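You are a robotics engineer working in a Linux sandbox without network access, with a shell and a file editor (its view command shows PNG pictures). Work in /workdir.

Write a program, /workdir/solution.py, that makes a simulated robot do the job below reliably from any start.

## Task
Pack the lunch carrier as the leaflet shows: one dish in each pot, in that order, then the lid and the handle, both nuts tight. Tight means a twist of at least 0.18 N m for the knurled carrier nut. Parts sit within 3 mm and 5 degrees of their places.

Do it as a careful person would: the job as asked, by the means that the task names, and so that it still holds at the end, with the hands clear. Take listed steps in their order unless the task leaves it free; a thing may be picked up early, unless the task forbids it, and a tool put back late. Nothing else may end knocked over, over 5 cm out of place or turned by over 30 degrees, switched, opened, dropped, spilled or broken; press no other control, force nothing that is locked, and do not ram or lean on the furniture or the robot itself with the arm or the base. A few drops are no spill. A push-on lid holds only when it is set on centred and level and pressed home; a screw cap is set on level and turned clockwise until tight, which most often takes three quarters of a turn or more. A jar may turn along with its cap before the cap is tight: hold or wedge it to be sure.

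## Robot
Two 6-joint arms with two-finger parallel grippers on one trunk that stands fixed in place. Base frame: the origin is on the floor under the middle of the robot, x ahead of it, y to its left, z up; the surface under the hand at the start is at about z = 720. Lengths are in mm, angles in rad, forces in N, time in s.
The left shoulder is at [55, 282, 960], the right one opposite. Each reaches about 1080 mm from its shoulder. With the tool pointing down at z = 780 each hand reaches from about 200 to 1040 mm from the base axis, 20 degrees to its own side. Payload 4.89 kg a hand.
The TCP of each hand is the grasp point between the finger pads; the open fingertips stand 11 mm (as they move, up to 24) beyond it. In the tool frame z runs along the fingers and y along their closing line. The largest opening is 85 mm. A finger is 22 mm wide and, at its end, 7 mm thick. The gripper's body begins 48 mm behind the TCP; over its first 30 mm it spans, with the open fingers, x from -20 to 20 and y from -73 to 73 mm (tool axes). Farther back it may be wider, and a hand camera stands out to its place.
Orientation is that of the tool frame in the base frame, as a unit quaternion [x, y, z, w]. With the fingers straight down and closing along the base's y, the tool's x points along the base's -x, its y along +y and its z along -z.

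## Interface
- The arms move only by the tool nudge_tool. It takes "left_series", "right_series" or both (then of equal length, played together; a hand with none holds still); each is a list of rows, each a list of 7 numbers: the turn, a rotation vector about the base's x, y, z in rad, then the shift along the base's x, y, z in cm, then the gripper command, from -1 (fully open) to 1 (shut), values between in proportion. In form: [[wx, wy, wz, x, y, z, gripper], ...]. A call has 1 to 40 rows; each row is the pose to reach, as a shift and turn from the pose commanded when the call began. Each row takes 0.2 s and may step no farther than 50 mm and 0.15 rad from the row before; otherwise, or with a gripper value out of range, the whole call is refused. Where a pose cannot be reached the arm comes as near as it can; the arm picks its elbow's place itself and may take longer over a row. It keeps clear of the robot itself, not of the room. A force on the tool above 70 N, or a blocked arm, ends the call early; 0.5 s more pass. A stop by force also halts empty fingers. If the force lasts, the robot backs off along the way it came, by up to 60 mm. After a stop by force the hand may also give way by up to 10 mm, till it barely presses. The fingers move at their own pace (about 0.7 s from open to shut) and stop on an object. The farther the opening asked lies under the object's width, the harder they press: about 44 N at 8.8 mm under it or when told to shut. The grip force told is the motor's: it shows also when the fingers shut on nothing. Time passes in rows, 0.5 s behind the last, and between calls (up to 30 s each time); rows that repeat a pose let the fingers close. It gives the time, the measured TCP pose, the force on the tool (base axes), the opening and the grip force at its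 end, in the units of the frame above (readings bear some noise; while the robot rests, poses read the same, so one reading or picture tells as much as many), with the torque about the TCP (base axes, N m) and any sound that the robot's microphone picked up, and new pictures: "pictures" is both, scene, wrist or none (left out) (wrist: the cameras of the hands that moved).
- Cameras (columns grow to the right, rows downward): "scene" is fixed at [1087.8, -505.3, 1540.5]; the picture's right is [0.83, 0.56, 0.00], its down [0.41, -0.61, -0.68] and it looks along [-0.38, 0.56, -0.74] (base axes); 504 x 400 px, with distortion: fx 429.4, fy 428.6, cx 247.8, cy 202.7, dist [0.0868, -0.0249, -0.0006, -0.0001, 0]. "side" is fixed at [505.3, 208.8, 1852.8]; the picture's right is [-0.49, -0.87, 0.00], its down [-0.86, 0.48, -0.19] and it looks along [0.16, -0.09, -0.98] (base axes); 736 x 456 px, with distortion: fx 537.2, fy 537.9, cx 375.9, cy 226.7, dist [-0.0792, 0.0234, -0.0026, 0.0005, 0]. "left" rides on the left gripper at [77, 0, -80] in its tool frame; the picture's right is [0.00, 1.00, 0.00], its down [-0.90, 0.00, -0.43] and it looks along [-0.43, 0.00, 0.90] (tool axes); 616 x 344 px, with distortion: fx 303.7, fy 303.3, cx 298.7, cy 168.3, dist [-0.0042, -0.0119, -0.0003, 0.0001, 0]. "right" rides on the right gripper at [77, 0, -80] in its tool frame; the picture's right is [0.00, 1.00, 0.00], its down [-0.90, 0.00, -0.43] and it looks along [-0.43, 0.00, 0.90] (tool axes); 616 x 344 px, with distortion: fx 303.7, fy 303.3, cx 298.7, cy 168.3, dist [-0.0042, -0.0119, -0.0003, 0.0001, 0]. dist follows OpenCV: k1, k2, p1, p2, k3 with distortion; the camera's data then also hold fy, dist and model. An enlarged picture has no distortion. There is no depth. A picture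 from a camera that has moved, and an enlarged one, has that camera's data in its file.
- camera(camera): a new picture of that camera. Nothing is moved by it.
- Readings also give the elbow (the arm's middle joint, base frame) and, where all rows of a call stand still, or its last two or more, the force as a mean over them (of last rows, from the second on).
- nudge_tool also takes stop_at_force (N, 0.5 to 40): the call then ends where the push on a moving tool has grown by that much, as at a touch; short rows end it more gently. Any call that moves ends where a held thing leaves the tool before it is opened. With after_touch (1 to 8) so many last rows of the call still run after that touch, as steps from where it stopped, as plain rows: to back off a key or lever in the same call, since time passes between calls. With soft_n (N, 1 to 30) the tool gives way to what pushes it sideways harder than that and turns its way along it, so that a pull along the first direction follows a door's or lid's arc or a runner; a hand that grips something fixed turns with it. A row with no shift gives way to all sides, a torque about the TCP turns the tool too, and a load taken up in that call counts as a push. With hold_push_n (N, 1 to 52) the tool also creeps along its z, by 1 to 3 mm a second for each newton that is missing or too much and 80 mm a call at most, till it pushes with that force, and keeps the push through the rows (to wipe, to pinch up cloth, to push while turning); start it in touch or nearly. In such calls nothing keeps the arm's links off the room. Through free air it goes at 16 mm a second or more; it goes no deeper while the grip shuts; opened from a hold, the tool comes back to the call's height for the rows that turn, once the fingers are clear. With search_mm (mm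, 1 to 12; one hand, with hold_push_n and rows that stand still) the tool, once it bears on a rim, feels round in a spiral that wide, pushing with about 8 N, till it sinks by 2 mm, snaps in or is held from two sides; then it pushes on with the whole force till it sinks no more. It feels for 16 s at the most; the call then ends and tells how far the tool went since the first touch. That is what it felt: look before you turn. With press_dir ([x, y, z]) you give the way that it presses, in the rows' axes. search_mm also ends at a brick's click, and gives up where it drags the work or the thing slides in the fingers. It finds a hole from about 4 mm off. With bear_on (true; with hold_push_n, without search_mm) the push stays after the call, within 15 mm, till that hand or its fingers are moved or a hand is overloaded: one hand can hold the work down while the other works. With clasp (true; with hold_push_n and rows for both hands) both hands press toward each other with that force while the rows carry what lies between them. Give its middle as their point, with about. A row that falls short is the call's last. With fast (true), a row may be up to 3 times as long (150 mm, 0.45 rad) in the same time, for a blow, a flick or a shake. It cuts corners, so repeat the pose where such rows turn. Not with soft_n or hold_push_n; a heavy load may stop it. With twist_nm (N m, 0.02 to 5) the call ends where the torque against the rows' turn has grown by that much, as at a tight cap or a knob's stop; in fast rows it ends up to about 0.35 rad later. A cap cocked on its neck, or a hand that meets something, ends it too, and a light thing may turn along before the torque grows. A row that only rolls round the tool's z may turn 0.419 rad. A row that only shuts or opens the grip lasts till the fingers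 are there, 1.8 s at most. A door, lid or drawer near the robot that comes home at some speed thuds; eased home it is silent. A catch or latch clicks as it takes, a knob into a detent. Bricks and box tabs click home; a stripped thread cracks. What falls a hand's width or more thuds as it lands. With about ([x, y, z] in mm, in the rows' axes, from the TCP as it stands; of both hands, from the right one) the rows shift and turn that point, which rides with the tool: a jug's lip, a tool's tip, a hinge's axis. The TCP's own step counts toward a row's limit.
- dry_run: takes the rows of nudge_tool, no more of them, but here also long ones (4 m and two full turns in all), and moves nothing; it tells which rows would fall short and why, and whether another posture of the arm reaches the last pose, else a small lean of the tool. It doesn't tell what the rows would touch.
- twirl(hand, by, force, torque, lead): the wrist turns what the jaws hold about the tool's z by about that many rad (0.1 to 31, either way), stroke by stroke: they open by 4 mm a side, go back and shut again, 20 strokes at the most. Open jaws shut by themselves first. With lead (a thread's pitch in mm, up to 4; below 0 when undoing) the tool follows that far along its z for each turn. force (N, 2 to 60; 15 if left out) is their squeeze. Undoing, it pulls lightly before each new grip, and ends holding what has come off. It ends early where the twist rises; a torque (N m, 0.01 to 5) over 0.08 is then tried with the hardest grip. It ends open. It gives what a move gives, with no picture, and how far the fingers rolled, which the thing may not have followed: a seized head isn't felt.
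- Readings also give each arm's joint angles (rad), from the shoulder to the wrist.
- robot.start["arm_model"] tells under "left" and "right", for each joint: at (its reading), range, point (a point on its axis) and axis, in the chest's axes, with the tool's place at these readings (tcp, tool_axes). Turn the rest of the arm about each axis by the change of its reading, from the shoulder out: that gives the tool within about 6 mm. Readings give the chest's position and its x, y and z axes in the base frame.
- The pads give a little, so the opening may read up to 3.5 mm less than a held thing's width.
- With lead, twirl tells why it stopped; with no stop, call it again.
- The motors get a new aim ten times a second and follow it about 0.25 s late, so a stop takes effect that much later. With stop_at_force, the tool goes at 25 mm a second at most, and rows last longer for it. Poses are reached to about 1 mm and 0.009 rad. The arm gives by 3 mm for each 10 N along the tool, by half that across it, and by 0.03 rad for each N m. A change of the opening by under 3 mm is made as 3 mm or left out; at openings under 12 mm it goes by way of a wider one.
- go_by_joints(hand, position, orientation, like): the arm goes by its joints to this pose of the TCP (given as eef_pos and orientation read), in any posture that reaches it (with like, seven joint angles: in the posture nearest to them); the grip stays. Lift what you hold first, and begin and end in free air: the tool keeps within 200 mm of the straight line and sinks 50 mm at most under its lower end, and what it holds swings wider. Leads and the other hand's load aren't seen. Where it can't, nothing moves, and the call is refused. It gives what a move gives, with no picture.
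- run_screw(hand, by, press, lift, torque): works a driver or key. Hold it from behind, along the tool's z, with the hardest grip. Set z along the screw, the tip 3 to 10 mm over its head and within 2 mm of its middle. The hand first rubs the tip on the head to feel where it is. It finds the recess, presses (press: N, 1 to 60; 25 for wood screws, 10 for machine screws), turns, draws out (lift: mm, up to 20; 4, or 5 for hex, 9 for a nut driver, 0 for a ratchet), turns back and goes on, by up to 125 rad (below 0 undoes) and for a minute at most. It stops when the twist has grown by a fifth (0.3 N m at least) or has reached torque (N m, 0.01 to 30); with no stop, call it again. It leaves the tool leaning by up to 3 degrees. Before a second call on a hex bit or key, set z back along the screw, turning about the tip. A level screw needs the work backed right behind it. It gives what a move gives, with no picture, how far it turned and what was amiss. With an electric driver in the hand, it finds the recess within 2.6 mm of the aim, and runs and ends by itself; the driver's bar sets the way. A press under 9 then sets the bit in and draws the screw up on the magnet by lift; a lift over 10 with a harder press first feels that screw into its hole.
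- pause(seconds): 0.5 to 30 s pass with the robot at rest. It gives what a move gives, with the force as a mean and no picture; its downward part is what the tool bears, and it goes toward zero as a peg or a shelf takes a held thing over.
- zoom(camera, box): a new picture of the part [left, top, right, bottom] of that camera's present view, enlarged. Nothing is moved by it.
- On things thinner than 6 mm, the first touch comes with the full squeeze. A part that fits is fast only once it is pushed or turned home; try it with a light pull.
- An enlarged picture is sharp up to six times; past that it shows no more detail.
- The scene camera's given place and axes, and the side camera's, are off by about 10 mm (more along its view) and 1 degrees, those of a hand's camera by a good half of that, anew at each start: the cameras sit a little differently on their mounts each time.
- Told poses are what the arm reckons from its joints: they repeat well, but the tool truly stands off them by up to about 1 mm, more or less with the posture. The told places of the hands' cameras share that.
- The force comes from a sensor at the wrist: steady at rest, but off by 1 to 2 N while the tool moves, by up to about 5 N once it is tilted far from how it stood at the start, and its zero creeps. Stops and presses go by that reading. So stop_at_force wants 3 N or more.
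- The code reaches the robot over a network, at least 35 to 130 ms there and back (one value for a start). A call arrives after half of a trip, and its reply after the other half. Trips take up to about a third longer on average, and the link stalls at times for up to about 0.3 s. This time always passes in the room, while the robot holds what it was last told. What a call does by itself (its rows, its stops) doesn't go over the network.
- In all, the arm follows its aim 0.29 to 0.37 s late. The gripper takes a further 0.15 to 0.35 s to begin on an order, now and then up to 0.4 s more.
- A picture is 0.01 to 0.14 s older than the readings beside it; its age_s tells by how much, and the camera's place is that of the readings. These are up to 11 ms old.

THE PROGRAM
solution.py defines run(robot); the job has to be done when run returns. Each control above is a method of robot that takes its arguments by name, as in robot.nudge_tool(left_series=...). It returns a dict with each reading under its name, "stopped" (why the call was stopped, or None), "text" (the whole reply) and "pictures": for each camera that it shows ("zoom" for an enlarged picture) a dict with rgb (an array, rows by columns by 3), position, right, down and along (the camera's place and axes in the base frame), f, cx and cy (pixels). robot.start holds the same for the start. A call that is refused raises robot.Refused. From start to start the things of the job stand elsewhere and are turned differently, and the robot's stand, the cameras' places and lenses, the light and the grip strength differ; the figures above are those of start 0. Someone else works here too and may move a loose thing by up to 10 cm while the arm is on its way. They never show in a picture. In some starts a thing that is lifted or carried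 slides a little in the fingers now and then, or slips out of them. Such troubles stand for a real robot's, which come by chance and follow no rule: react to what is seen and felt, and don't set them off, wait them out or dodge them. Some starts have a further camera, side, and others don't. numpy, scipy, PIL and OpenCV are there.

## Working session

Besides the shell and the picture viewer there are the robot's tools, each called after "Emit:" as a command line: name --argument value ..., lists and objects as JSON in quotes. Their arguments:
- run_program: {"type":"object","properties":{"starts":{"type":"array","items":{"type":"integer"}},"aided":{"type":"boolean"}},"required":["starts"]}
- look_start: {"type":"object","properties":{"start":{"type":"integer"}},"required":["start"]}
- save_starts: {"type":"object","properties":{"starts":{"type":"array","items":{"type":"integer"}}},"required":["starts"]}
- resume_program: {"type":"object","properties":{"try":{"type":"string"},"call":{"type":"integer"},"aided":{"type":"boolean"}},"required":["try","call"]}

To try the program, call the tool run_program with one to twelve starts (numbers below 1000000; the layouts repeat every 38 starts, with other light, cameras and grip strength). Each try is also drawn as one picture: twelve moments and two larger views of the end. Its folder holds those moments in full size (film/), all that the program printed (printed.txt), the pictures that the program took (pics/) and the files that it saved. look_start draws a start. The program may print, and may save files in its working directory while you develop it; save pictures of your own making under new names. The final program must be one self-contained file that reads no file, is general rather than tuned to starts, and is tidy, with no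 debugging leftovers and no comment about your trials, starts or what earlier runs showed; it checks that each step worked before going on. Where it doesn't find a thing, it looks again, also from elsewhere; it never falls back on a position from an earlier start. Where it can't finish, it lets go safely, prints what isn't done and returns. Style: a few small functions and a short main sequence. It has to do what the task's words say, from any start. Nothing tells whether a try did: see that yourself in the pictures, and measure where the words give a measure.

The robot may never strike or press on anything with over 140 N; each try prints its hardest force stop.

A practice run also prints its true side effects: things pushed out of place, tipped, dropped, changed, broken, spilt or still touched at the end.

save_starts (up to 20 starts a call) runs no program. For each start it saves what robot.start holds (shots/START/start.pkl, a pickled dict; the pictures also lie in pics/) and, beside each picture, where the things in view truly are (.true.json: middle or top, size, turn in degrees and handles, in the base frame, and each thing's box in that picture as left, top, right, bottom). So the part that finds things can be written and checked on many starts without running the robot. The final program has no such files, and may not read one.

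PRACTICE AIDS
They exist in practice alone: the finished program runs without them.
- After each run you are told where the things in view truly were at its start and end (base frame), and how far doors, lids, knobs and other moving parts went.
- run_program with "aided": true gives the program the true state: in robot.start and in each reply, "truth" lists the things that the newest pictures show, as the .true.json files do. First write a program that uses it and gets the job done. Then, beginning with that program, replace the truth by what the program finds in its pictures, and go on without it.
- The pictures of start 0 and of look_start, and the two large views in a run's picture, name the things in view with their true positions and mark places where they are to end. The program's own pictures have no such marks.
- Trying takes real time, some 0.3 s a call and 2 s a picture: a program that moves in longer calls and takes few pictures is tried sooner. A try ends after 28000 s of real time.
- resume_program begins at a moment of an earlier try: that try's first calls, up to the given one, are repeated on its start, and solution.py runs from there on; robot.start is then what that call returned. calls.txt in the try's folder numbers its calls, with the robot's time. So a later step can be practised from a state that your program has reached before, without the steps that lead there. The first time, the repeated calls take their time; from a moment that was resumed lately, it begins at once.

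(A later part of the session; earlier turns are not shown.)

Emit:
run_program --starts '[149,133,145,132,146,130,147,139,122,138,135,120]' --aided true

```text
start 149: the program ran to its end; ended at 964 s after 485 calls; force stops 0; side effects: carrier patty broken; picture: runs/020_start149/film.png
truly, at the start (base frame, mm): lunch carrier frame middle [840.0, 45.0, 816.0], turned -89.0 degrees; carrier pot middle [913.0, 266.0, 749.0], turned -114.0 degrees; thick corn cake middle [884.0, -236.0, 744.0], turned 168.0 degrees; carrier pot middle [715.0, 218.0, 749.0], turned -89.0 degrees; pork patty middle [848.0, -372.0, 745.0], turned -143.0 degrees; carrier pot middle [901.0, 463.0, 749.0], turned 142.0 degrees; green sauce tub middle [657.0, -270.0, 741.0], turned -113.0 degrees; carrier pot middle [662.0, 474.0, 749.0], turned 118.0 degrees; little caramel flan middle [762.0, -407.0, 737.0], turned -24.0 degrees; carrier lid middle [718.0, -133.0, 744.0], turned -95.0 degrees; carrier handle middle [685.0, 29.0, 760.0], turned 44.0 degrees; knurled carrier nut middle [951.0, -141.0, 733.0], turned -87.0 degrees; knurled carrier nut middle [872.0, -119.0, 738.0], turned 10.0 degrees; green serving mat middle [794.0, -301.0, 732.0], turned -89.0 degrees; lunch board middle [790.0, 44.0, 725.0], turned -89.0 degrees
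truly, at the end (base frame, mm): lunch carrier frame middle [840.0, 45.0, 816.0], turned -89.0 degrees; carrier pot middle [841.0, 45.0, 789.0], turned -89.0 degrees; thick corn cake middle [842.0, 44.0, 752.0], turned -145.0 degrees; carrier pot middle [840.0, 45.0, 755.0], turned -89.0 degrees; pork patty middle [850.0, -372.0, 745.0], turned -142.0 degrees; carrier pot middle [901.0, 463.0, 749.0], turned 142.0 degrees; green sauce tub middle [657.0, -270.0, 741.0], turned -113.0 degrees; carrier pot middle [662.0, 474.0, 749.0], turned 118.0 degrees; little caramel flan middle [762.0, -407.0, 737.0], turned -25.0 degrees; carrier lid middle [718.0, -133.0, 744.0], turned -95.0 degrees; carrier handle middle [685.0, 29.0, 760.0], turned 44.0 degrees; knurled carrier nut middle [951.0, -141.0, 733.0], turned -87.0 degrees; knurled carrier nut middle [872.0, -119.0, 738.0], turned 10.0 degrees
[237] Trying again: the fingers missed the pork patty.
[258] Trying again: the pork patty has shifted.
[280] Trying again: the pork patty has shifted.
[301] Trying again: the pork patty has shifted.
[325] Trying again: the fingers met something beside the pork patty.
[346] Trying again: the pork patty has shifted.
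[368] Trying again: the pork patty has shifted.
[389] Trying again: the pork patty has shifted.
[407] Trying again: the pork patty has shifted.
[431] Trying again: the fingers met something beside the pork patty.
[456] Trying again: the pork patty has shifted.
[481] Trying again: the pork patty has shifted.
[481] The job is not done: the pork patty could not be put in its place.
[485] END 964 s

start 133: the program ran to its end; ended at 1893 s after 1109 calls; force stops 0; side effects: none; picture: runs/020_start133/film.png
truly, at the start (base frame, mm): lunch carrier frame middle [903.0, -16.0, 816.0], turned -89.0 degrees; carrier pot middle [921.0, 159.0, 749.0], turned -89.0 degrees; thick corn cake middle [734.0, -320.0, 741.0], turned -69.0 degrees; carrier pot middle [777.0, 156.0, 749.0], turned -89.0 degrees; pork patty middle [731.0, -438.0, 741.0], turned 35.0 degrees; carrier pot middle [967.0, 384.0, 749.0], turned 47.0 degrees; green sauce tub middle [869.0, -325.0, 745.0], turned -172.0 degrees; carrier pot middle [765.0, 373.0, 749.0], turned -92.0 degrees; little caramel flan middle [875.0, -444.0, 744.0], turned -46.0 degrees; carrier lid middle [784.0, -184.0, 744.0], turned -89.0 degrees; carrier handle middle [768.0, -19.0, 760.0], turned -89.0 degrees; knurled carrier nut middle [935.0, -140.0, 738.0], turned 81.0 degrees; knurled carrier nut middle [931.0, -189.0, 738.0], turned 54.0 degrees; green serving mat middle [860.0, -362.0, 732.0], turned -89.0 degrees
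truly, at the end (base frame, mm): lunch carrier frame middle [903.0, -17.0, 816.0], turned -89.0 degrees; carrier pot middle [903.0, -17.0, 754.0], turned -89.0 degrees; thick corn cake middle [900.0, -13.0, 751.0], turned -23.0 degrees; carrier pot middle [903.0, -17.0, 788.0], turned -90.0 degrees; pork patty middle [903.0, -17.0, 786.0], turned 80.0 degrees; carrier pot middle [903.0, -16.0, 822.0], turned -89.0 degrees; green sauce tub middle [904.0, -17.0, 820.0], turned -126.0 degrees; carrier pot middle [903.0, -17.0, 856.0], turned 90.0 degrees; little caramel flan middle [903.0, -18.0, 853.0], turned -29.0 degrees; carrier lid middle [902.0, -16.0, 885.0], turned -89.0 degrees; carrier handle middle [902.0, -16.0, 910.0], turned -89.0 degrees; knurled carrier nut middle [902.0, 51.0, 891.0], turned -162.0 degrees; knurled carrier nut middle [904.0, -85.0, 891.0], turned -113.0 degrees
[178] Trying again: no way to grasp the corn cake.
[186] Trying again: no way to grasp the corn cake.
[596] Trying again: the left arm fell short.
[600] Trying again: the right arm fell short.
[1067] tight left 41.0 0.43
[1091] tight right 41.0 0.45
[1101] The carrier is packed, and both nuts are tight.
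[1109] END 1893 s

start 145: the program ran to its end; ended at 874 s after 519 calls; force stops 0; side effects: carrier patty broken; picture: runs/020_start145/film.png
truly, at the start (base frame, mm): lunch carrier frame middle [753.0, 41.0, 816.0], turned -92.0 degrees; carrier pot middle [781.0, 216.0, 749.0], turned -92.0 degrees; thick corn cake middle [701.0, -257.0, 744.0], turned 71.0 degrees; carrier pot middle [580.0, 302.0, 749.0], turned -103.0 degrees; pork patty middle [721.0, -345.0, 745.0], turned -146.0 degrees; carrier pot middle [850.0, 438.0, 749.0], turned -27.0 degrees; green sauce tub middle [626.0, -418.0, 741.0], turned -171.0 degrees; carrier pot middle [628.0, 477.0, 749.0], turned -180.0 degrees; little caramel flan middle [557.0, -305.0, 740.0], turned -88.0 degrees; carrier lid middle [625.0, -119.0, 744.0], turned -92.0 degrees; carrier handle middle [618.0, 46.0, 760.0], turned -92.0 degrees; knurled carrier nut middle [812.0, -156.0, 738.0], turned 84.0 degrees; knurled carrier nut middle [788.0, -103.0, 738.0], turned -156.0 degrees; green serving mat middle [691.0, -302.0, 732.0], turned -92.0 degrees; lunch board middle [703.0, 43.0, 725.0], turned -92.0 degrees
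truly, at the end (base frame, mm): lunch carrier frame middle [753.0, 41.0, 816.0], turned -92.0 degrees; carrier pot middle [753.0, 42.0, 755.0], turned 88.0 degrees; thick corn cake middle [754.0, 42.0, 752.0], turned 128.0 degrees; carrier pot middle [753.0, 41.0, 789.0], turned -92.0 degrees; pork patty middle [721.0, -344.0, 745.0], turned -146.0 degrees; carrier pot middle [850.0, 438.0, 749.0], turned -27.0 degrees; green sauce tub middle [626.0, -418.0, 741.0], turned -171.0 degrees; carrier pot middle [628.0, 477.0, 749.0], turned -180.0 degrees; little caramel flan middle [557.0, -305.0, 740.0], turned -88.0 degrees; carrier lid middle [625.0, -119.0, 744.0], turned -92.0 degrees; carrier handle middle [618.0, 46.0, 760.0], turned -92.0 degrees; knurled carrier nut middle [812.0, -156.0, 738.0], turned 84.0 degrees; knurled carrier nut middle [788.0, -103.0, 738.0], turned -156.0 degrees; green serving mat middle [691.0, -302.0, 732.0], turned -92.0 degrees
[113] Trying again: the fingers missed the pot.
[149] Trying again: the pot was not where it had been.
[296] Trying again: the pork patty slipped out of the fingers.
[321] Trying again: the pork patty has shifted.
[342] Trying again: the pork patty has shifted.
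[364] Trying again: the pork patty has shifted.
[385] Trying again: the pork patty has shifted.
[403] Trying again: the pork patty has shifted.
[421] Trying again: the pork patty has shifted.
[443] Trying again: the pork patty has shifted.
[464] Trying again: the pork patty has shifted.
[482] Trying again: the pork patty has shifted.
[500] Trying again: the pork patty has shifted.
[518] Trying again: the pork patty has shifted.
[518] The job is not done: the pork patty could not be put in its place.
[519] END 874 s

start 132: the program ran to its end; ended at 127 s after 72 calls; force stops 0; side effects: none; picture: runs/020_start132/film.png
truly, at the start (base frame, mm): lunch carrier frame middle [755.0, 43.0, 816.0], turned -90.0 degrees; carrier pot middle [777.0, 218.0, 749.0], turned -90.0 degrees; thick corn cake middle [749.0, -243.0, 744.0], turned 142.0 degrees; carrier pot middle [627.0, 270.0, 749.0], turned 79.0 degrees; pork patty middle [755.0, -347.0, 745.0], turned -90.0 degrees; carrier pot middle [841.0, 415.0, 749.0], turned 116.0 degrees; green sauce tub middle [599.0, -244.0, 744.0], turned -171.0 degrees; carrier pot middle [603.0, 495.0, 747.0], turned -124.0 degrees; little caramel flan middle [628.0, -365.0, 744.0], turned -104.0 degrees; carrier lid middle [633.0, -122.0, 744.0], turned -90.0 degrees; carrier handle middle [620.0, 43.0, 760.0], turned -90.0 degrees; knurled carrier nut middle [859.0, -130.0, 732.0], turned -13.0 degrees; knurled carrier nut middle [781.0, -85.0, 738.0], turned 81.0 degrees; green serving mat middle [705.0, -302.0, 732.0], turned -90.0 degrees; lunch board middle [705.0, 43.0, 725.0], turned -90.0 degrees
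truly, at the end (base frame, mm): lunch carrier frame middle [755.0, 43.0, 816.0], turned -90.0 degrees; carrier pot middle [777.0, 218.0, 749.0], turned -90.0 degrees; thick corn cake middle [749.0, -243.0, 744.0], turned 142.0 degrees; carrier pot middle [627.0, 270.0, 749.0], turned 79.0 degrees; pork patty middle [755.0, -347.0, 745.0], turned -90.0 degrees; carrier pot middle [841.0, 415.0, 749.0], turned 116.0 degrees; green sauce tub middle [599.0, -244.0, 744.0], turned -171.0 degrees; carrier pot middle [603.0, 495.0, 747.0], turned -124.0 degrees; little caramel flan middle [628.0, -365.0, 744.0], turned -104.0 degrees; carrier lid middle [633.0, -122.0, 744.0], turned -90.0 degrees; carrier handle middle [620.0, 43.0, 760.0], turned -90.0 degrees; knurled carrier nut middle [859.0, -130.0, 732.0], turned -13.0 degrees; knurled carrier nut middle [781.0, -85.0, 738.0], turned 81.0 degrees; green serving mat middle [705.0, -302.0, 732.0], turned -90.0 degrees
[71] The job is not done: the left camera could not be calibrated.
[72] END 127 s

start 146: the program ran to its end; ended at 1156 s after 697 calls; force stops 0; side effects: none; picture: runs/020_start146/film.png
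truly, at the start (base frame, mm): lunch carrier frame middle [807.0, 0.0, 816.0], turned -89.0 degrees; carrier pot middle [825.0, 175.0, 749.0], turned -89.0 degrees; thick corn cake middle [808.0, -220.0, 740.0], turned 156.0 degrees; carrier pot middle [634.0, 268.0, 749.0], turned 151.0 degrees; pork patty middle [799.0, -311.0, 745.0], turned 133.0 degrees; carrier pot middle [889.0, 355.0, 749.0], turned 160.0 degrees; green sauce tub middle [655.0, -300.0, 744.0], turned -2.0 degrees; carrier pot middle [634.0, 443.0, 748.0], turned -7.0 degrees; little caramel flan middle [745.0, -396.0, 744.0], turned -78.0 degrees; carrier lid middle [664.0, -183.0, 744.0], turned 178.0 degrees; carrier handle middle [689.0, 30.0, 760.0], turned 115.0 degrees; knurled carrier nut middle [839.0, -114.0, 738.0], turned -1.0 degrees; knurled carrier nut middle [924.0, -191.0, 730.0], turned 150.0 degrees; green serving mat middle [766.0, -346.0, 732.0], turned -89.0 degrees; lunch board middle [757.0, -1.0, 725.0], turned -89.0 degrees
truly, at the end (base frame, mm): lunch carrier frame middle [816.0, -3.0, 816.0], turned -97.0 degrees; carrier pot middle [817.0, -3.0, 755.0], turned -97.0 degrees; thick corn cake middle [817.0, -3.0, 752.0], turned 115.0 degrees; carrier pot middle [816.0, -3.0, 789.0], turned 83.0 degrees; pork patty middle [816.0, -3.0, 787.0], turned 96.0 degrees; carrier pot middle [816.0, -4.0, 823.0], turned 83.0 degrees; green sauce tub middle [816.0, -4.0, 821.0], turned -39.0 degrees; carrier pot middle [816.0, -3.0, 857.0], turned -98.0 degrees; little caramel flan middle [815.0, -4.0, 854.0], turned -86.0 degrees; carrier lid middle [817.0, -4.0, 886.0], turned 83.0 degrees; carrier handle middle [800.0, 2.0, 918.0], turned 82.0 degrees; knurled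 carrier nut middle [839.0, -114.0, 738.0], turned -1.0 degrees; knurled carrier nut middle [949.0, -229.0, 728.0], turned -150.0 degrees
[160] Trying again: the corn cake slipped out of the fingers.
[545] Trying again: the nut slipped out of the fingers.
[562] Trying again: the nut was not where it had been.
[570] Trying again: no way to grasp the nut.
[586] Trying again: the nut has shifted.
[606] Trying again: the nut has shifted.
[626] Trying again: the nut has shifted.
[637] Trying again: no way to grasp the nut.
[645] Trying again: no way to grasp the nut.
[653] Trying again: no way to grasp the nut.
[661] Trying again: no way to grasp the nut.
[669] Trying again: no way to grasp the nut.
[693] Trying again: the nut slipped out of the fingers.
[693] The job is not done: the nut could not be put in its place.
[697] END 1156 s

start 130: the program ran to its end; ended at 1618 s after 937 calls; force stops 0; side effects: none; picture: runs/020_start130/film.png
truly, at the start (base frame, mm): lunch carrier frame middle [806.0, 151.0, 816.0], turned -88.0 degrees; carrier pot middle [822.0, 326.0, 749.0], turned -88.0 degrees; thick corn cake middle [785.0, -299.0, 738.0], turned -144.0 degrees; carrier pot middle [678.0, 321.0, 749.0], turned -88.0 degrees; pork patty middle [698.0, -156.0, 745.0], turned 170.0 degrees; carrier pot middle [846.0, 575.0, 749.0], turned 103.0 degrees; green sauce tub middle [665.0, -305.0, 738.0], turned -15.0 degrees; carrier pot middle [679.0, 485.0, 749.0], turned -164.0 degrees; little caramel flan middle [613.0, -220.0, 737.0], turned -152.0 degrees; carrier lid middle [686.0, -51.0, 744.0], turned -1.0 degrees; carrier handle middle [671.0, 146.0, 760.0], turned -88.0 degrees; knurled carrier nut middle [880.0, -87.0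, 738.0], turned -64.0 degrees; knurled carrier nut middle [877.0, 39.0, 738.0], turned 117.0 degrees; green serving mat middle [768.0, -196.0, 732.0], turned -88.0 degrees; lunch board middle [756.0, 149.0, 725.0], turned -88.0 degrees
truly, at the end (base frame, mm): lunch carrier frame middle [806.0, 151.0, 816.0], turned -88.0 degrees; carrier pot middle [806.0, 151.0, 755.0], turned -88.0 degrees; thick corn cake middle [807.0, 151.0, 752.0], turned 151.0 degrees; carrier pot middle [807.0, 152.0, 789.0], turned -88.0 degrees; carrier pot middle [807.0, 151.0, 857.0], turned 93.0 degrees; green sauce tub middle [806.0, 151.0, 821.0], turned 74.0 degrees; carrier pot middle [807.0, 151.0, 823.0], turned -88.0 degrees; little caramel flan middle [807.0, 151.0, 854.0], turned -151.0 degrees; carrier lid middle [807.0, 151.0, 886.0], turned -88.0 degrees; carrier handle middle [806.0, 150.0, 910.0], turned -87.0 degrees; knurled carrier nut middle [809.0, 83.0, 898.0], turned -2.0 degrees; knurled carrier nut middle [839.0, 385.0, 738.0], turned -37.0 degrees
[319] Trying again: the pot slipped out of the fingers.
[696] Trying again: the fingers missed the nut.
[719] Trying again: the nut has shifted.
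[749] Trying again: the fingers missed the nut.
[775] Trying again: the fingers missed the nut.
[801] Trying again: the fingers missed the nut.
[828] Trying again: the fingers missed the nut.
[848] Trying again: the nut has shifted.
[856] Trying again: no way to grasp the nut.
[879] Trying again: the fingers missed the nut.
[905] Trying again: the fingers missed the nut.
[932] Trying again: the fingers missed the nut.
[932] The job is not done: the nut could not be put in its place.
[937] END 1618 s

start 147: the program ran to its end; ended at 581 s after 343 calls; force stops 0; side effects: none; picture: runs/020_start147/film.png
truly, at the start (base frame, mm): lunch carrier frame middle [805.0, 93.0, 816.0], turned -90.0 degrees; carrier pot middle [858.0, 295.0, 749.0], turned 37.0 degrees; thick corn cake middle [905.0, -184.0, 739.0], turned 129.0 degrees; carrier pot middle [683.0, 268.0, 749.0], turned -90.0 degrees; pork patty middle [807.0, -204.0, 745.0], turned -73.0 degrees; carrier pot middle [856.0, 498.0, 749.0], turned -179.0 degrees; green sauce tub middle [598.0, -202.0, 737.0], turned 40.0 degrees; carrier pot middle [645.0, 458.0, 749.0], turned -58.0 degrees; little caramel flan middle [668.0, -289.0, 744.0], turned 10.0 degrees; carrier lid middle [683.0, -72.0, 744.0], turned -90.0 degrees; carrier handle middle [670.0, 93.0, 760.0], turned -90.0 degrees; knurled carrier nut middle [862.0, -66.0, 738.0], turned 47.0 degrees; knurled carrier nut middle [918.0, -92.0, 728.0], turned -179.0 degrees; green serving mat middle [755.0, -252.0, 732.0], turned -90.0 degrees; lunch board middle [755.0, 93.0, 725.0], turned -90.0 degrees
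truly, at the end (base frame, mm): lunch carrier frame middle [805.0, 93.0, 816.0], turned -90.0 degrees; carrier pot middle [806.0, 93.0, 755.0], turned 90.0 degrees; thick corn cake middle [905.0, -184.0, 739.0], turned 129.0 degrees; carrier pot middle [683.0, 268.0, 749.0], turned -90.0 degrees; pork patty middle [807.0, -204.0, 745.0], turned -72.0 degrees; carrier pot middle [856.0, 498.0, 749.0], turned -179.0 degrees; green sauce tub middle [598.0, -202.0, 737.0], turned 40.0 degrees; carrier pot middle [645.0, 458.0, 749.0], turned -58.0 degrees; little caramel flan middle [668.0, -289.0, 744.0], turned 10.0 degrees; carrier lid middle [683.0, -72.0, 744.0], turned -90.0 degrees; carrier handle middle [670.0, 93.0, 760.0], turned -90.0 degrees; knurled carrier nut middle [862.0, -66.0, 738.0], turned 47.0 degrees; knurled carrier nut middle [918.0, -92.0, 728.0], turned -179.0 degrees
[152] Trying again: the fingers missed the pot.
[188] Trying again: the pot was not where it had been.
[233] Trying again: no way to grasp the corn cake.
[242] Trying again: no way to grasp the corn cake.
[252] Trying again: no way to grasp the corn cake.
[262] Trying again: no way to grasp the corn cake.
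[272] Trying again: no way to grasp the corn cake.
[282] Trying again: no way to grasp the corn cake.
[292] Trying again: no way to grasp the corn cake.
[302] Trying again: no way to grasp the corn cake.
[312] Trying again: no way to grasp the corn cake.
[322] Trying again: no way to grasp the corn cake.
[332] Trying again: no way to grasp the corn cake.
[342] Trying again: no way to grasp the corn cake.
[342] The job is not done: the corn cake could not be put in its place.
[343] END 580 s

start 139: the program ran to its end; ended at 531 s after 301 calls; force stops 0; side effects: none; picture: runs/020_start139/film.png
truly, at the start (base frame, mm): lunch carrier frame middle [856.0, 61.0, 816.0], turned -90.0 degrees; carrier pot middle [897.0, 220.0, 749.0], turned 3.0 degrees; thick corn cake middle [838.0, -208.0, 744.0], turned -77.0 degrees; carrier pot middle [709.0, 217.0, 749.0], turned 177.0 degrees; pork patty middle [841.0, -325.0, 745.0], turned -103.0 degrees; carrier pot middle [945.0, 422.0, 749.0], turned 164.0 degrees; green sauce tub middle [651.0, -314.0, 737.0], turned -21.0 degrees; carrier pot middle [695.0, 441.0, 749.0], turned -110.0 degrees; little caramel flan middle [844.0, -111.0, 740.0], turned 19.0 degrees; carrier lid middle [735.0, -104.0, 744.0], turned -90.0 degrees; carrier handle middle [721.0, 61.0, 760.0], turned -90.0 degrees; knurled carrier nut middle [912.0, -151.0, 738.0], turned 68.0 degrees; knurled carrier nut middle [915.0, -55.0, 738.0], turned 155.0 degrees; green serving mat middle [808.0, -284.0, 732.0], turned -90.0 degrees; lunch board middle [806.0, 61.0, 725.0], turned -90.0 degrees
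truly, at the end (base frame, mm): lunch carrier frame middle [856.0, 61.0, 816.0], turned -90.0 degrees; carrier pot middle [856.0, 62.0, 755.0], turned 91.0 degrees; thick corn cake middle [857.0, 62.0, 752.0], turned -33.0 degrees; carrier pot middle [793.0, 241.0, 749.0], turned 177.0 degrees; pork patty middle [841.0, -325.0, 745.0], turned -103.0 degrees; carrier pot middle [945.0, 422.0, 749.0], turned 164.0 degrees; green sauce tub middle [651.0, -314.0, 737.0], turned -21.0 degrees; carrier pot middle [695.0, 441.0, 749.0], turned -110.0 degrees; little caramel flan middle [844.0, -111.0, 740.0], turned 19.0 degrees; carrier lid middle [735.0, -104.0, 744.0], turned -90.0 degrees; carrier handle middle [721.0, 61.0, 760.0], turned -90.0 degrees; knurled carrier nut middle [912.0, -151.0, 738.0], turned 68.0 degrees; knurled carrier nut middle [915.0, -55.0, 738.0], turned 155.0 degrees
[193] Trying again: the fingers met something beside the pot.
[212] Trying again: the pot was not where it had been.
[220] Trying again: no way to grasp the pot.
[228] Trying again: no way to grasp the pot.
[240] Trying again: no way to grasp the pot.
[248] Trying again: no way to grasp the pot.
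[256] Trying again: no way to grasp the pot.
[264] Trying again: no way to grasp the pot.
[272] Trying again: no way to grasp the pot.
[280] Trying again: no way to grasp the pot.
[288] Trying again: no way to grasp the pot.
[300] Trying again: no way to grasp the pot.
[300] The job is not done: the pot could not be put in its place.
[301] END 530 s

start 122: the program crashed; ended at 290 s after 184 calls; force stops 0; side effects: none; picture: runs/020_start122/film.png
truly, at the start (base frame, mm): lunch carrier frame middle [755.0, 143.0, 816.0], turned -90.0 degrees; carrier pot middle [859.0, 326.0, 748.0], turned -82.0 degrees; thick corn cake middle [812.0, -152.0, 743.0], turned -124.0 degrees; carrier pot middle [633.0, 318.0, 749.0], turned -90.0 degrees; pork patty middle [702.0, -209.0, 745.0], turned -22.0 degrees; carrier pot middle [830.0, 526.0, 749.0], turned -44.0 degrees; green sauce tub middle [608.0, -277.0, 745.0], turned 43.0 degrees; carrier pot middle [638.0, 591.0, 748.0], turned 0.0 degrees; little caramel flan middle [566.0, -174.0, 740.0], turned 168.0 degrees; carrier lid middle [633.0, -22.0, 744.0], turned -90.0 degrees; carrier handle middle [620.0, 143.0, 760.0], turned -90.0 degrees; knurled carrier nut middle [791.0, -10.0, 738.0], turned -133.0 degrees; knurled carrier nut middle [866.0, -77.0, 728.0], turned -67.0 degrees; lunch board middle [705.0, 143.0, 725.0], turned -90.0 degrees; green serving mat middle [705.0, -202.0, 732.0], turned -90.0 degrees
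truly, at the end (base frame, mm): lunch carrier frame middle [755.0, 143.0, 816.0], turned -90.0 degrees; carrier pot middle [755.0, 143.0, 755.0], turned -90.0 degrees; thick corn cake middle [758.0, 142.0, 752.0], turned -78.0 degrees; carrier pot middle [633.0, 318.0, 749.0], turned -90.0 degrees; pork patty middle [702.0, -209.0, 745.0], turned -22.0 degrees; carrier pot middle [830.0, 526.0, 749.0], turned -44.0 degrees; green sauce tub middle [608.0, -277.0, 745.0], turned 43.0 degrees; carrier pot middle [638.0, 591.0, 748.0], turned 0.0 degrees; little caramel flan middle [566.0, -174.0, 740.0], turned 168.0 degrees; carrier lid middle [633.0, -22.0, 744.0], turned -90.0 degrees; carrier handle middle [620.0, 143.0, 760.0], turned -90.0 degrees; knurled carrier nut middle [791.0, -10.0, 738.0], turned -133.0 degrees; knurled carrier nut middle [866.0, -77.0, 728.0], turned -67.0 degrees; lunch board middle [705.0, 143.0, 725.0], turned -90.0 degrees; lunch carrier leaflet middle [1052.0, 152.0, 853.0], turned -93.0 degrees
[184] END 290 s
Traceback (most recent call last):
  File "solution.py", line 1365, in run
    try: _run(_Spy(robot))
         ~~~~^^^^^^^^^^^^^
  File "solution.py", line 1250, in run
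    pack(table, part, seat)
    ~~~~^^^^^^^^^^^^^^^^^^^
  File "solution.py", line 1324, in pack
    _S.setdefault('states', {})[_S['calls']] = _state(table); _log('PACK', part.kind.name); _pack(table, part, seat); _S['states'][_S['calls']] = _state(table)
                                                                                            ~~~~~^^^^^^^^^^^^^^^^^^^
  File "solution.py", line 1074, in pack
    hand = carry(table, part, 0.7 * troubles)
  File "solution.py", line 1050, in carry
    return restage(table, part, daring)
  File "solution.py", line 1033, in restage
    choice = plan(table, part, [pose(place) for place in places[:3]], LIFT, daring)
  File "solution.py", line 1300, in plan
    t0 = _time.process_time(); c = _plan(table, part, goals, *a)
                                   ~~~~~^^^^^^^^^^^^^^^^^^^^^^^^
  File "solution.py", line 875, in plan
    at_start, at_end = (solids_of([other for other in table.others(part) if other.on is not part
    ^^^^^^^^^^^^^^^^
  File "solution.py", line 876, in <genexpr>
    and min(distance(other.T, T) for T in poses) < 380]) for poses in ([part.T], goals))
        ~~~^^^^^^^^^^^^^^^^^^^^^^^^^^^^^^^^^^^^^
ValueError: min() iterable argument is empty

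start 138: the program ran to its end; ended at 2100 s after 1168 calls; force stops 0; side effects: none; picture: runs/020_start138/film.png
truly, at the start (base frame, mm): lunch carrier frame middle [827.0, 24.0, 816.0], turned -98.0 degrees; carrier pot middle [937.0, 187.0, 749.0], turned -174.0 degrees; thick corn cake middle [677.0, -349.0, 740.0], turned 63.0 degrees; carrier pot middle [670.0, 225.0, 749.0], turned 98.0 degrees; pork patty middle [855.0, -397.0, 745.0], turned -90.0 degrees; carrier pot middle [905.0, 377.0, 749.0], turned -89.0 degrees; green sauce tub middle [916.0, -301.0, 744.0], turned -108.0 degrees; carrier pot middle [685.0, 412.0, 749.0], turned -75.0 degrees; little caramel flan middle [802.0, -298.0, 744.0], turned 96.0 degrees; carrier lid middle [733.0, -172.0, 744.0], turned -90.0 degrees; carrier handle middle [720.0, -7.0, 760.0], turned -90.0 degrees; knurled carrier nut middle [960.0, -231.0, 729.0], turned -98.0 degrees; knurled carrier nut middle [927.0, -151.0, 738.0], turned -171.0 degrees; lunch board middle [805.0, -7.0, 725.0], turned -90.0 degrees; green serving mat middle [805.0, -352.0, 732.0], turned -90.0 degrees
truly, at the end (base frame, mm): lunch carrier frame middle [827.0, 23.0, 816.0], turned -96.0 degrees; carrier pot middle [827.0, 23.0, 754.0], turned -96.0 degrees; thick corn cake middle [828.0, 23.0, 751.0], turned 87.0 degrees; carrier pot middle [826.0, 22.0, 788.0], turned -96.0 degrees; pork patty middle [826.0, 23.0, 786.0], turned -66.0 degrees; carrier pot middle [827.0, 23.0, 822.0], turned -96.0 degrees; green sauce tub middle [826.0, 24.0, 820.0], turned -66.0 degrees; carrier pot middle [827.0, 22.0, 856.0], turned -96.0 degrees; little caramel flan middle [828.0, 21.0, 853.0], turned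 122.0 degrees; carrier lid middle [827.0, 23.0, 885.0], turned -97.0 degrees; carrier handle middle [827.0, 24.0, 910.0], turned -96.0 degrees; knurled carrier nut middle [819.0, -45.0, 891.0], turned 164.0 degrees; knurled carrier nut middle [834.0, 90.0, 891.0], turned 112.0 degrees
[466] Trying again: the handle slipped out of the fingers.
[628] Trying again: the left arm fell short.
[1121] tight right 40.0 0.37
[1150] tight left 41.0 0.42
[1160] The carrier is packed, and both nuts are tight.
[1168] END 2100 s

start 135: the program ran to its end; ended at 2008 s after 1111 calls; force stops 0; side effects: none; picture: runs/020_start135/film.png
truly, at the start (base frame, mm): lunch carrier frame middle [798.0, -55.0, 816.0], turned -91.0 degrees; carrier pot middle [822.0, 120.0, 749.0], turned -91.0 degrees; thick corn cake middle [795.0, -355.0, 744.0], turned -91.0 degrees; carrier pot middle [678.0, 121.0, 749.0], turned -91.0 degrees; pork patty middle [763.0, -473.0, 745.0], turned 156.0 degrees; carrier pot middle [855.0, 369.0, 749.0], turned 8.0 degrees; green sauce tub middle [609.0, -392.0, 741.0], turned -15.0 degrees; carrier pot middle [653.0, 342.0, 749.0], turned -62.0 degrees; little caramel flan middle [643.0, -498.0, 739.0], turned 172.0 degrees; carrier lid middle [697.0, -243.0, 744.0], turned -168.0 degrees; carrier handle middle [663.0, -54.0, 760.0], turned -91.0 degrees; knurled carrier nut middle [873.0, -318.0, 738.0], turned -62.0 degrees; knurled carrier nut middle [925.0, 20.0, 728.0], turned -145.0 degrees; lunch board middle [748.0, -55.0, 725.0], turned -91.0 degrees; green serving mat middle [745.0, -400.0, 732.0], turned -91.0 degrees
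truly, at the end (base frame, mm): lunch carrier frame middle [798.0, -55.0, 816.0], turned -91.0 degrees; carrier pot middle [798.0, -56.0, 754.0], turned 88.0 degrees; thick corn cake middle [800.0, -55.0, 751.0], turned -62.0 degrees; carrier pot middle [798.0, -56.0, 788.0], turned -91.0 degrees; pork patty middle [799.0, -55.0, 786.0], turned -176.0 degrees; carrier pot middle [798.0, -56.0, 856.0], turned -92.0 degrees; green sauce tub middle [798.0, -55.0, 820.0], turned 14.0 degrees; carrier pot middle [798.0, -56.0, 822.0], turned -92.0 degrees; little caramel flan middle [798.0, -57.0, 853.0], turned 124.0 degrees; carrier lid middle [799.0, -56.0, 885.0], turned -91.0 degrees; carrier handle middle [799.0, -57.0, 910.0], turned -91.0 degrees; knurled carrier nut middle [796.0, -123.0, 891.0], turned -138.0 degrees; knurled carrier nut middle [800.0, 12.0, 891.0], turned 36.0 degrees
[1069] tight right 41.0 0.47
[1093] tight left 41.0 0.40
[1103] The carrier is packed, and both nuts are tight.
[1111] END 2008 s

start 120: the program ran to its end; ended at 110 s after 65 calls; force stops 0; side effects: none; picture: runs/020_start120/film.png
truly, at the start (base frame, mm): lunch carrier frame middle [855.0, -7.0, 816.0], turned -90.0 degrees; carrier pot middle [877.0, 168.0, 749.0], turned -90.0 degrees; thick corn cake middle [685.0, -342.0, 742.0], turned -64.0 degrees; carrier pot middle [733.0, 168.0, 749.0], turned -90.0 degrees; pork patty middle [849.0, -455.0, 739.0], turned -83.0 degrees; carrier pot middle [920.0, 373.0, 749.0], turned -46.0 degrees; green sauce tub middle [858.0, -175.0, 741.0], turned -128.0 degrees; carrier pot middle [720.0, 441.0, 748.0], turned 30.0 degrees; little caramel flan middle [745.0, -433.0, 744.0], turned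 -162.0 degrees; carrier lid middle [733.0, -172.0, 744.0], turned -90.0 degrees; carrier handle middle [720.0, -7.0, 760.0], turned -90.0 degrees; knurled carrier nut middle [874.0, -246.0, 738.0], turned 55.0 degrees; knurled carrier nut middle [931.0, -273.0, 738.0], turned -29.0 degrees; lunch board middle [805.0, -7.0, 725.0], turned -90.0 degrees
truly, at the end (base frame, mm): lunch carrier frame middle [855.0, -7.0, 816.0], turned -90.0 degrees; carrier pot middle [877.0, 168.0, 749.0], turned -90.0 degrees; thick corn cake middle [685.0, -342.0, 742.0], turned -64.0 degrees; carrier pot middle [733.0, 168.0, 749.0], turned -90.0 degrees; pork patty middle [849.0, -455.0, 739.0], turned -83.0 degrees; carrier pot middle [920.0, 373.0, 749.0], turned -46.0 degrees; green sauce tub middle [858.0, -175.0, 741.0], turned -128.0 degrees; carrier pot middle [720.0, 441.0, 748.0], turned 30.0 degrees; little caramel flan middle [745.0, -433.0, 744.0], turned -162.0 degrees; carrier lid middle [733.0, -172.0, 744.0], turned -90.0 degrees; carrier handle middle [720.0, -7.0, 760.0], turned -90.0 degrees; knurled carrier nut middle [874.0, -246.0, 738.0], turned 55.0 degrees; knurled carrier nut middle [931.0, -273.0, 738.0], turned -29.0 degrees
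[64] The job is not done: the left arm was stopped: stopped in row 3 (left hand): the arm was blocked (forearm on something outside); the commanded pose is now the measured one.
[65] END 110 s
```

```bash
cd /workdir/runs; for d in 020_*; do echo $d $(stat -c '%y' $d/solution.py | cut -c12-19) $(stat -c '%y' $d/printed.txt | cut -c12-19) $(tail -1 $d/calls.txt); done; echo; cut -c1-220 020_start132/log.txt; echo; cut -c1-250 020_start120/log.txt
```

```text
020_start120 14:50:40 14:52:41 65 110.1 s nudge_tool
020_start122 14:51:04 14:57:36 184 289.8 s zoom
020_start130 14:50:38 15:29:52 937 1617.8 s nudge_tool
020_start132 14:50:17 14:52:24 72 127.3 s nudge_tool
020_start133 14:51:03 16:22:19 1109 1893.4 s nudge_tool
020_start135 14:50:17 16:39:23 1111 2008.4 s nudge_tool
020_start138 14:51:02 16:41:27 1168 2099.9 s nudge_tool
020_start139 14:50:40 15:03:22 301 530.5 s nudge_tool
020_start145 14:50:15 15:08:48 519 873.6 s nudge_tool
020_start146 14:50:15 15:15:52 697 1155.6 s nudge_tool
020_start147 14:51:02 15:02:40 343 580.5 s nudge_tool
020_start149 14:50:38 15:12:28 485 964.4 s nudge_tool

[  26    40 p11]    calibrate lid 0.96 [ 633.3 -122.3  730.3] yaw -89.9 tilt 0.0 ERR [ 0.3 -0.3  0.3] yaw 0.1 tilt 0.0
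[  26    40 p11] calibrate right lid [ 624.18 -120.    730.  ] True [-3.11  7.34 -1.16] [-0.08  0.09 -0.25]
[  42    69 p17]    calibrate pot 0.44 [625.9 268.6 730.1] yaw 80.3 tilt 1.2 ERR [-1.  -1.  -0.2] yaw 1.3 tilt 1.2
[  42    69 p17] calibrate left pot [622.97 277.86 730.  ] False [0. 0. 0.] [0. 0. 0.]
[  57    96 p23]    calibrate pot 0.41 [777.7 218.9 727.3] yaw -91.1 tilt 2.5 ERR [-0.   0.5 -3. ] yaw -1.1 tilt 2.5
[  57    96 p23] calibrate left pot [776.99 224.8  730.  ] False [0. 0. 0.] [0. 0. 0.]
[  71   123 p29]    calibrate pot 0.29 [757.7  45.5 697.3] yaw 87.3 tilt 3.9 ERR [ -20.  -173.6  -33.1] yaw -2.7 tilt 3.9
[  71   123 p29] calibrate left pot [743.57  43.56 730.  ] False [0. 0. 0.] [0. 0. 0.]
[  71   123 p29] >>> The job is not done: the left camera could not be calibrated.
[  72   127 p29] >>> END 127 s

[  27    40 p11]    calibrate lid 0.88 [ 733.1 -173.1  731. ] yaw -90.0 tilt 0.3 ERR [ 0. -1.  1.] yaw -0.0 tilt 0.3
[  27    40 p11] calibrate right lid [ 729.76 -178.31  730.  ] True [ 6.61  3.36 -2.24] [ 0.13 -0.16 -0.19]
[  43    70 p17]    calibrate pot 0.86 [732.7 167.2 728.6] yaw -89.9 tilt 0.3 ERR [-0.3 -0.7 -1.7] yaw 0.1 tilt 0.3
[  43    70 p17] calibrate left pot [728.97 181.02 730.  ] True [-10.5    6.97   8.86] [-0.36 -0.23  0.38]
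[  48    79 p19]  see frame right match 0.94 [854.8  -8.2 731.4] yaw 90.1 tilt 0.0 ERR [-0.2 -1.2  1.2] yaw 0.1 tilt 0.0 0.2s
[  53    88 p21]  see pot left match 0.90 [732.9 167.3 728.1] yaw -89.9 tilt 0.0 ERR [-0.1 -0.7 -2.2] yaw 0.1 tilt 0.0 0.4s
[  57    92 p23]  see pot left match 0.83 [719.3 436.2 727.7] yaw -150.1 tilt 11.2 ERR [-0.5 -1.1 -1.9] yaw -0.1 tilt 0.2 5.7s
[  61   102 p25]  see pot left match 0.91 [876.8 167.1 728.4] yaw -89.9 tilt 0.0 ERR [-0.2 -0.9 -1.9] yaw 0.1 tilt 0.0 0.4s
[  64   107 p26]    stop left stopped in row 3 (left hand): the arm was blocked (forearm o [850.1, 434.3, 985.4] [1.1, 0.1, 0.1] 85.3 ['the left forearm leant on something, up to 43 N', 'stops so far: 1']
[  64   107 p26] >>> The job is not done: the left arm was stopped: stopped in row 3 (left hand): the arm was blocked (forearm on something outside); the commanded pose is now the measured one.
[  65   110 p26]    stop left  [420.0, 331.2, 1049.2] [1.0, 0.3, -0.1] 85.3 ['the left forearm leant on something, up to 11 N', 'stops so far: 1']
[  65   110 p26] >>> END 110 s
```

```bash
cd /workdir/runs; grep -A26 "PACK pork" 020_start149/log.txt | cut -c1-230; echo;  grep -A24 "PACK pork" 020_start145/log.txt | cut -c1-230
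```

```text
[ 216   351 p73] PACK pork patty
[ 216   351 p73] PLAN pork patty 1 ('right', array([-0. , -0.1,  0. ]), array([ 0.07, -0.07,  0.8 ])) 0.5s
[ 221   369 p75]  see pot right match 0.85 [840.6  45.6 769.3] yaw 91.1 tilt 0.0 ERR [-0.4  0.6 -1. ] yaw 0.1 tilt 0.0 0.1s
[ 221   369 p75]    carrier 0.86 [839.9  45.4 730.1] yaw -89.2 tilt 0.0 ERR [-0.1  0.4 -0.2] yaw -0.2 tilt 0.0
[ 225   376 p77]  see pork patty right match 0.99 [ 847.8 -371.2  733.5] yaw 0.3 tilt 0.0 ERR [-0.2  0.8 -1.5] yaw 0.0 tilt 0.0 0.0s
[ 229   382 p78]  see pork patty right match 0.92 [ 847.9 -371.2  733.7] yaw -1.4 tilt 0.0 ERR [-0.1  0.8 -1.3] yaw 0.0 tilt 0.0 0.0s
[ 236   396 p78]    stop right stopped in row 5 (right hand): the held thing left the tool; [846.3, -371.3, 758.6] [0.2, -0.4, 0.9] 50.8 []
[ 237   398 p78]    stop right stopped in row 5 (right hand): the held thing left the tool; [846.1, -371.3, 758.0] [0.1, 0.2, 0.5] 48.0 []
[ 237   398 p78] >>> Trying again: the fingers missed the pork patty.
[ 245   412 p80]  see pot left match 0.83 [841.2  44.9 769.8] yaw 91.2 tilt 0.0 ERR [ 0.2 -0.1 -0.5] yaw 0.2 tilt 0.0 8.4s
[ 245   412 p80]    carrier 0.84 [840.3  45.  730.5] yaw -89.1 tilt 0.0 ERR [0.3 0.  0.3] yaw -0.1 tilt 0.0
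[ 250   429 p82]  see pork patty right match 0.66 [ 850.8 -373.2  731.2] yaw -141.5 tilt 32.1 ERR [ 1.1  2.8 -5.3] yaw 0.0 tilt 32.1 0.7s
[ 250   429 p82] PLAN pork patty 1 ('right', array([-0.44, -0.2 ,  1.32]), array([ 0.09, -0.05,  1.06])) 0.7s
[ 254   436 p84]  see pot right match 0.87 [840.4  45.5 769.4] yaw 91.1 tilt 0.0 ERR [-0.6  0.5 -0.9] yaw 0.1 tilt 0.0 0.1s
[ 254   436 p84]    carrier 0.87 [839.7  45.4 730.2] yaw -89.2 tilt 0.0 ERR [-0.3  0.4 -0.1] yaw -0.2 tilt 0.0
[ 258   442 p86]  see pork patty right match 0.65 [ 850.6 -368.1  730.5] yaw -51.6 tilt 27.9 ERR [ 1.3 -1.5 -5.7] yaw 0.0 tilt 27.9 0.6s
[ 258   442 p86] >>> Trying again: the pork patty has shifted.
[ 263   451 p88]  see pot left match 0.82 [841.2  44.9 769.4] yaw 91.2 tilt 0.0 ERR [ 0.2 -0.1 -0.9] yaw 0.2 tilt 0.0 9.1s
[ 263   451 p88]    carrier 0.83 [840.4  44.9 730.1] yaw -89.1 tilt 0.0 ERR [ 0.4 -0.1 -0.1] yaw -0.1 tilt 0.0
[ 268   470 p90]  see pork patty right match 0.69 [ 850.5 -373.1  731. ] yaw -177.4 tilt 31.6 ERR [ 1.   2.9 -5.5] yaw 0.0 tilt 31.6 0.6s
[ 268   470 p90] PLAN pork patty 1 ('right', array([-0.61, -0.22, -1.04]), array([ 0.09, -0.05,  1.06])) 0.6s
[ 272   476 p92]  see pot right match 0.85 [840.3  45.6 769.6] yaw 91.1 tilt 0.0 ERR [-0.7  0.6 -0.7] yaw 0.1 tilt 0.0 0.1s
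[ 272   476 p92]    carrier 0.88 [839.5  45.5 730.5] yaw -89.2 tilt 0.0 ERR [-0.5  0.5  0.2] yaw -0.2 tilt 0.0
[ 276   483 p94]  see pork patty right match 0.69 [ 850.7 -373.3  731.4] yaw -136.3 tilt 32.9 ERR [ 0.9  2.8 -5.2] yaw 0.0 tilt 32.9 0.7s
[ 280   490 p95]  see pork patty right match 0.59 [ 851.8 -368.3  729.3] yaw -27.4 tilt 26.5 ERR [ 1.4 -1.1 -6.7] yaw 0.0 tilt 26.5 1.1s
[ 280   490 p95] >>> Trying again: the pork patty has shifted.
[ 288   506 p97]  see pot left match 0.84 [841.2  44.9 769.9] yaw 91.2 tilt 0.0 ERR [ 0.2 -0.1 -0.4] yaw 0.2 tilt 0.0 10.7s

[ 274   446 p97] PACK pork patty
[ 274   446 p97] PLAN pork patty 1 ('right', array([-0.,  0.,  0.]), array([-0.  , -0.  ,  0.49])) 1.1s
[ 279   456 p99]  see pot right match 0.86 [753.8  39.8 768.8] yaw 88.2 tilt 0.0 ERR [ 0.8 -1.2 -1.5] yaw 0.2 tilt 0.0 0.1s
[ 279   456 p99]    carrier 0.87 [753.7  40.1 729.1] yaw 88.2 tilt 0.0 ERR [ 0.7 -0.9 -1.2] yaw 0.2 tilt 0.0
[ 283   462 p101]  see pork patty right match 0.97 [ 721.4 -344.9  733.6] yaw -13.0 tilt 0.0 ERR [ 0.4  0.1 -1.4] yaw 0.0 tilt 0.0 0.0s
[ 287   467 p102]  see pork patty right match 0.97 [ 721.6 -345.   733.4] yaw -10.7 tilt 0.0 ERR [ 0.6  0.  -1.6] yaw 0.0 tilt 0.0 0.0s
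[ 294   481 p102]    stop right stopped in row 5 (right hand): the held thing left the tool; [722.1, -344.5, 758.3] [-0.2, 0.8, 0.7] 51.2 []
[ 296   485 p102] >>> Trying again: the pork patty slipped out of the fingers.
[ 304   498 p104]  see pot left match 0.87 [754.8  41.3 769.9] yaw 88.1 tilt 0.0 ERR [ 1.8  0.3 -0.4] yaw 0.1 tilt 0.0 0.1s
[ 304   498 p104]    carrier 0.87 [754.5  41.5 730.3] yaw 88.2 tilt 0.0 ERR [1.5 0.5 0. ] yaw 0.2 tilt 0.0
[ 309   507 p106]  see pork patty right match 0.65 [ 725.8 -344.2  727.5] yaw -89.6 tilt 17.5 ERR [ 1.8  0.1 -8. ] yaw 0.0 tilt 17.5 0.6s
[ 309   507 p106] PLAN pork patty 1 ('right', array([-0.03, -0.3 ,  0.  ]), array([-0.  ,  0.  , -0.82])) 1.6s
[ 313   514 p108]  see pot right match 0.84 [753.6  39.9 769.5] yaw 88.2 tilt 0.0 ERR [ 0.6 -1.1 -0.8] yaw 0.2 tilt 0.0 0.2s
[ 313   514 p108]    carrier 0.84 [753.5  40.2 729.8] yaw 88.3 tilt 0.0 ERR [ 0.5 -0.8 -0.4] yaw 0.3 tilt 0.0
[ 317   520 p110]  see pork patty right match 0.66 [ 726.  -344.3  727.2] yaw -11.2 tilt 17.1 ERR [ 2.  -0.2 -8.3] yaw 0.0 tilt 17.1 0.7s
[ 321   526 p111]  see pork patty right match 0.59 [ 723.1 -346.1  730.9] yaw -152.0 tilt 22.2 ERR [ 1.2  1.6 -4.8] yaw 0.0 tilt 22.2 1.0s
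[ 321   526 p111] >>> Trying again: the pork patty has shifted.
[ 329   540 p113]  see pot left match 0.89 [754.9  41.3 769.7] yaw 88.1 tilt 0.0 ERR [ 1.9  0.3 -0.6] yaw 0.1 tilt 0.0 0.2s
[ 329   540 p113]    carrier 0.88 [754.6  41.5 730.2] yaw 88.2 tilt 0.0 ERR [ 1.6  0.5 -0. ] yaw 0.2 tilt 0.0
[ 334   549 p115]  see pork patty right match 0.67 [ 723.1 -346.4  731.5] yaw -143.9 tilt 24.1 ERR [ 1.   1.6 -4.4] yaw 0.0 tilt 24.1 0.7s
[ 334   549 p115] PLAN pork patty 1 ('right', array([-0.4 , -0.12,  0.73]), array([-0.  , -0.  ,  0.75])) 1.4s
[ 338   556 p117]  see pot right match 0.85 [753.5  39.9 769.2] yaw 88.1 tilt 0.0 ERR [ 0.5 -1.1 -1.1] yaw 0.1 tilt 0.0 0.1s
[ 338   556 p117]    carrier 0.86 [753.5  40.2 729.5] yaw 88.3 tilt 0.0 ERR [ 0.5 -0.8 -0.8] yaw 0.3 tilt 0.0
[ 342   562 p119]  see pork patty right match 0.63 [ 723.3 -344.3  728.3] yaw -94.4 tilt 0.0 ERR [ 2.3 -0.3 -6.7] yaw 0.0 tilt 0.0 0.6s
[ 342   562 p119] >>> Trying again: the pork patty has shifted.
```

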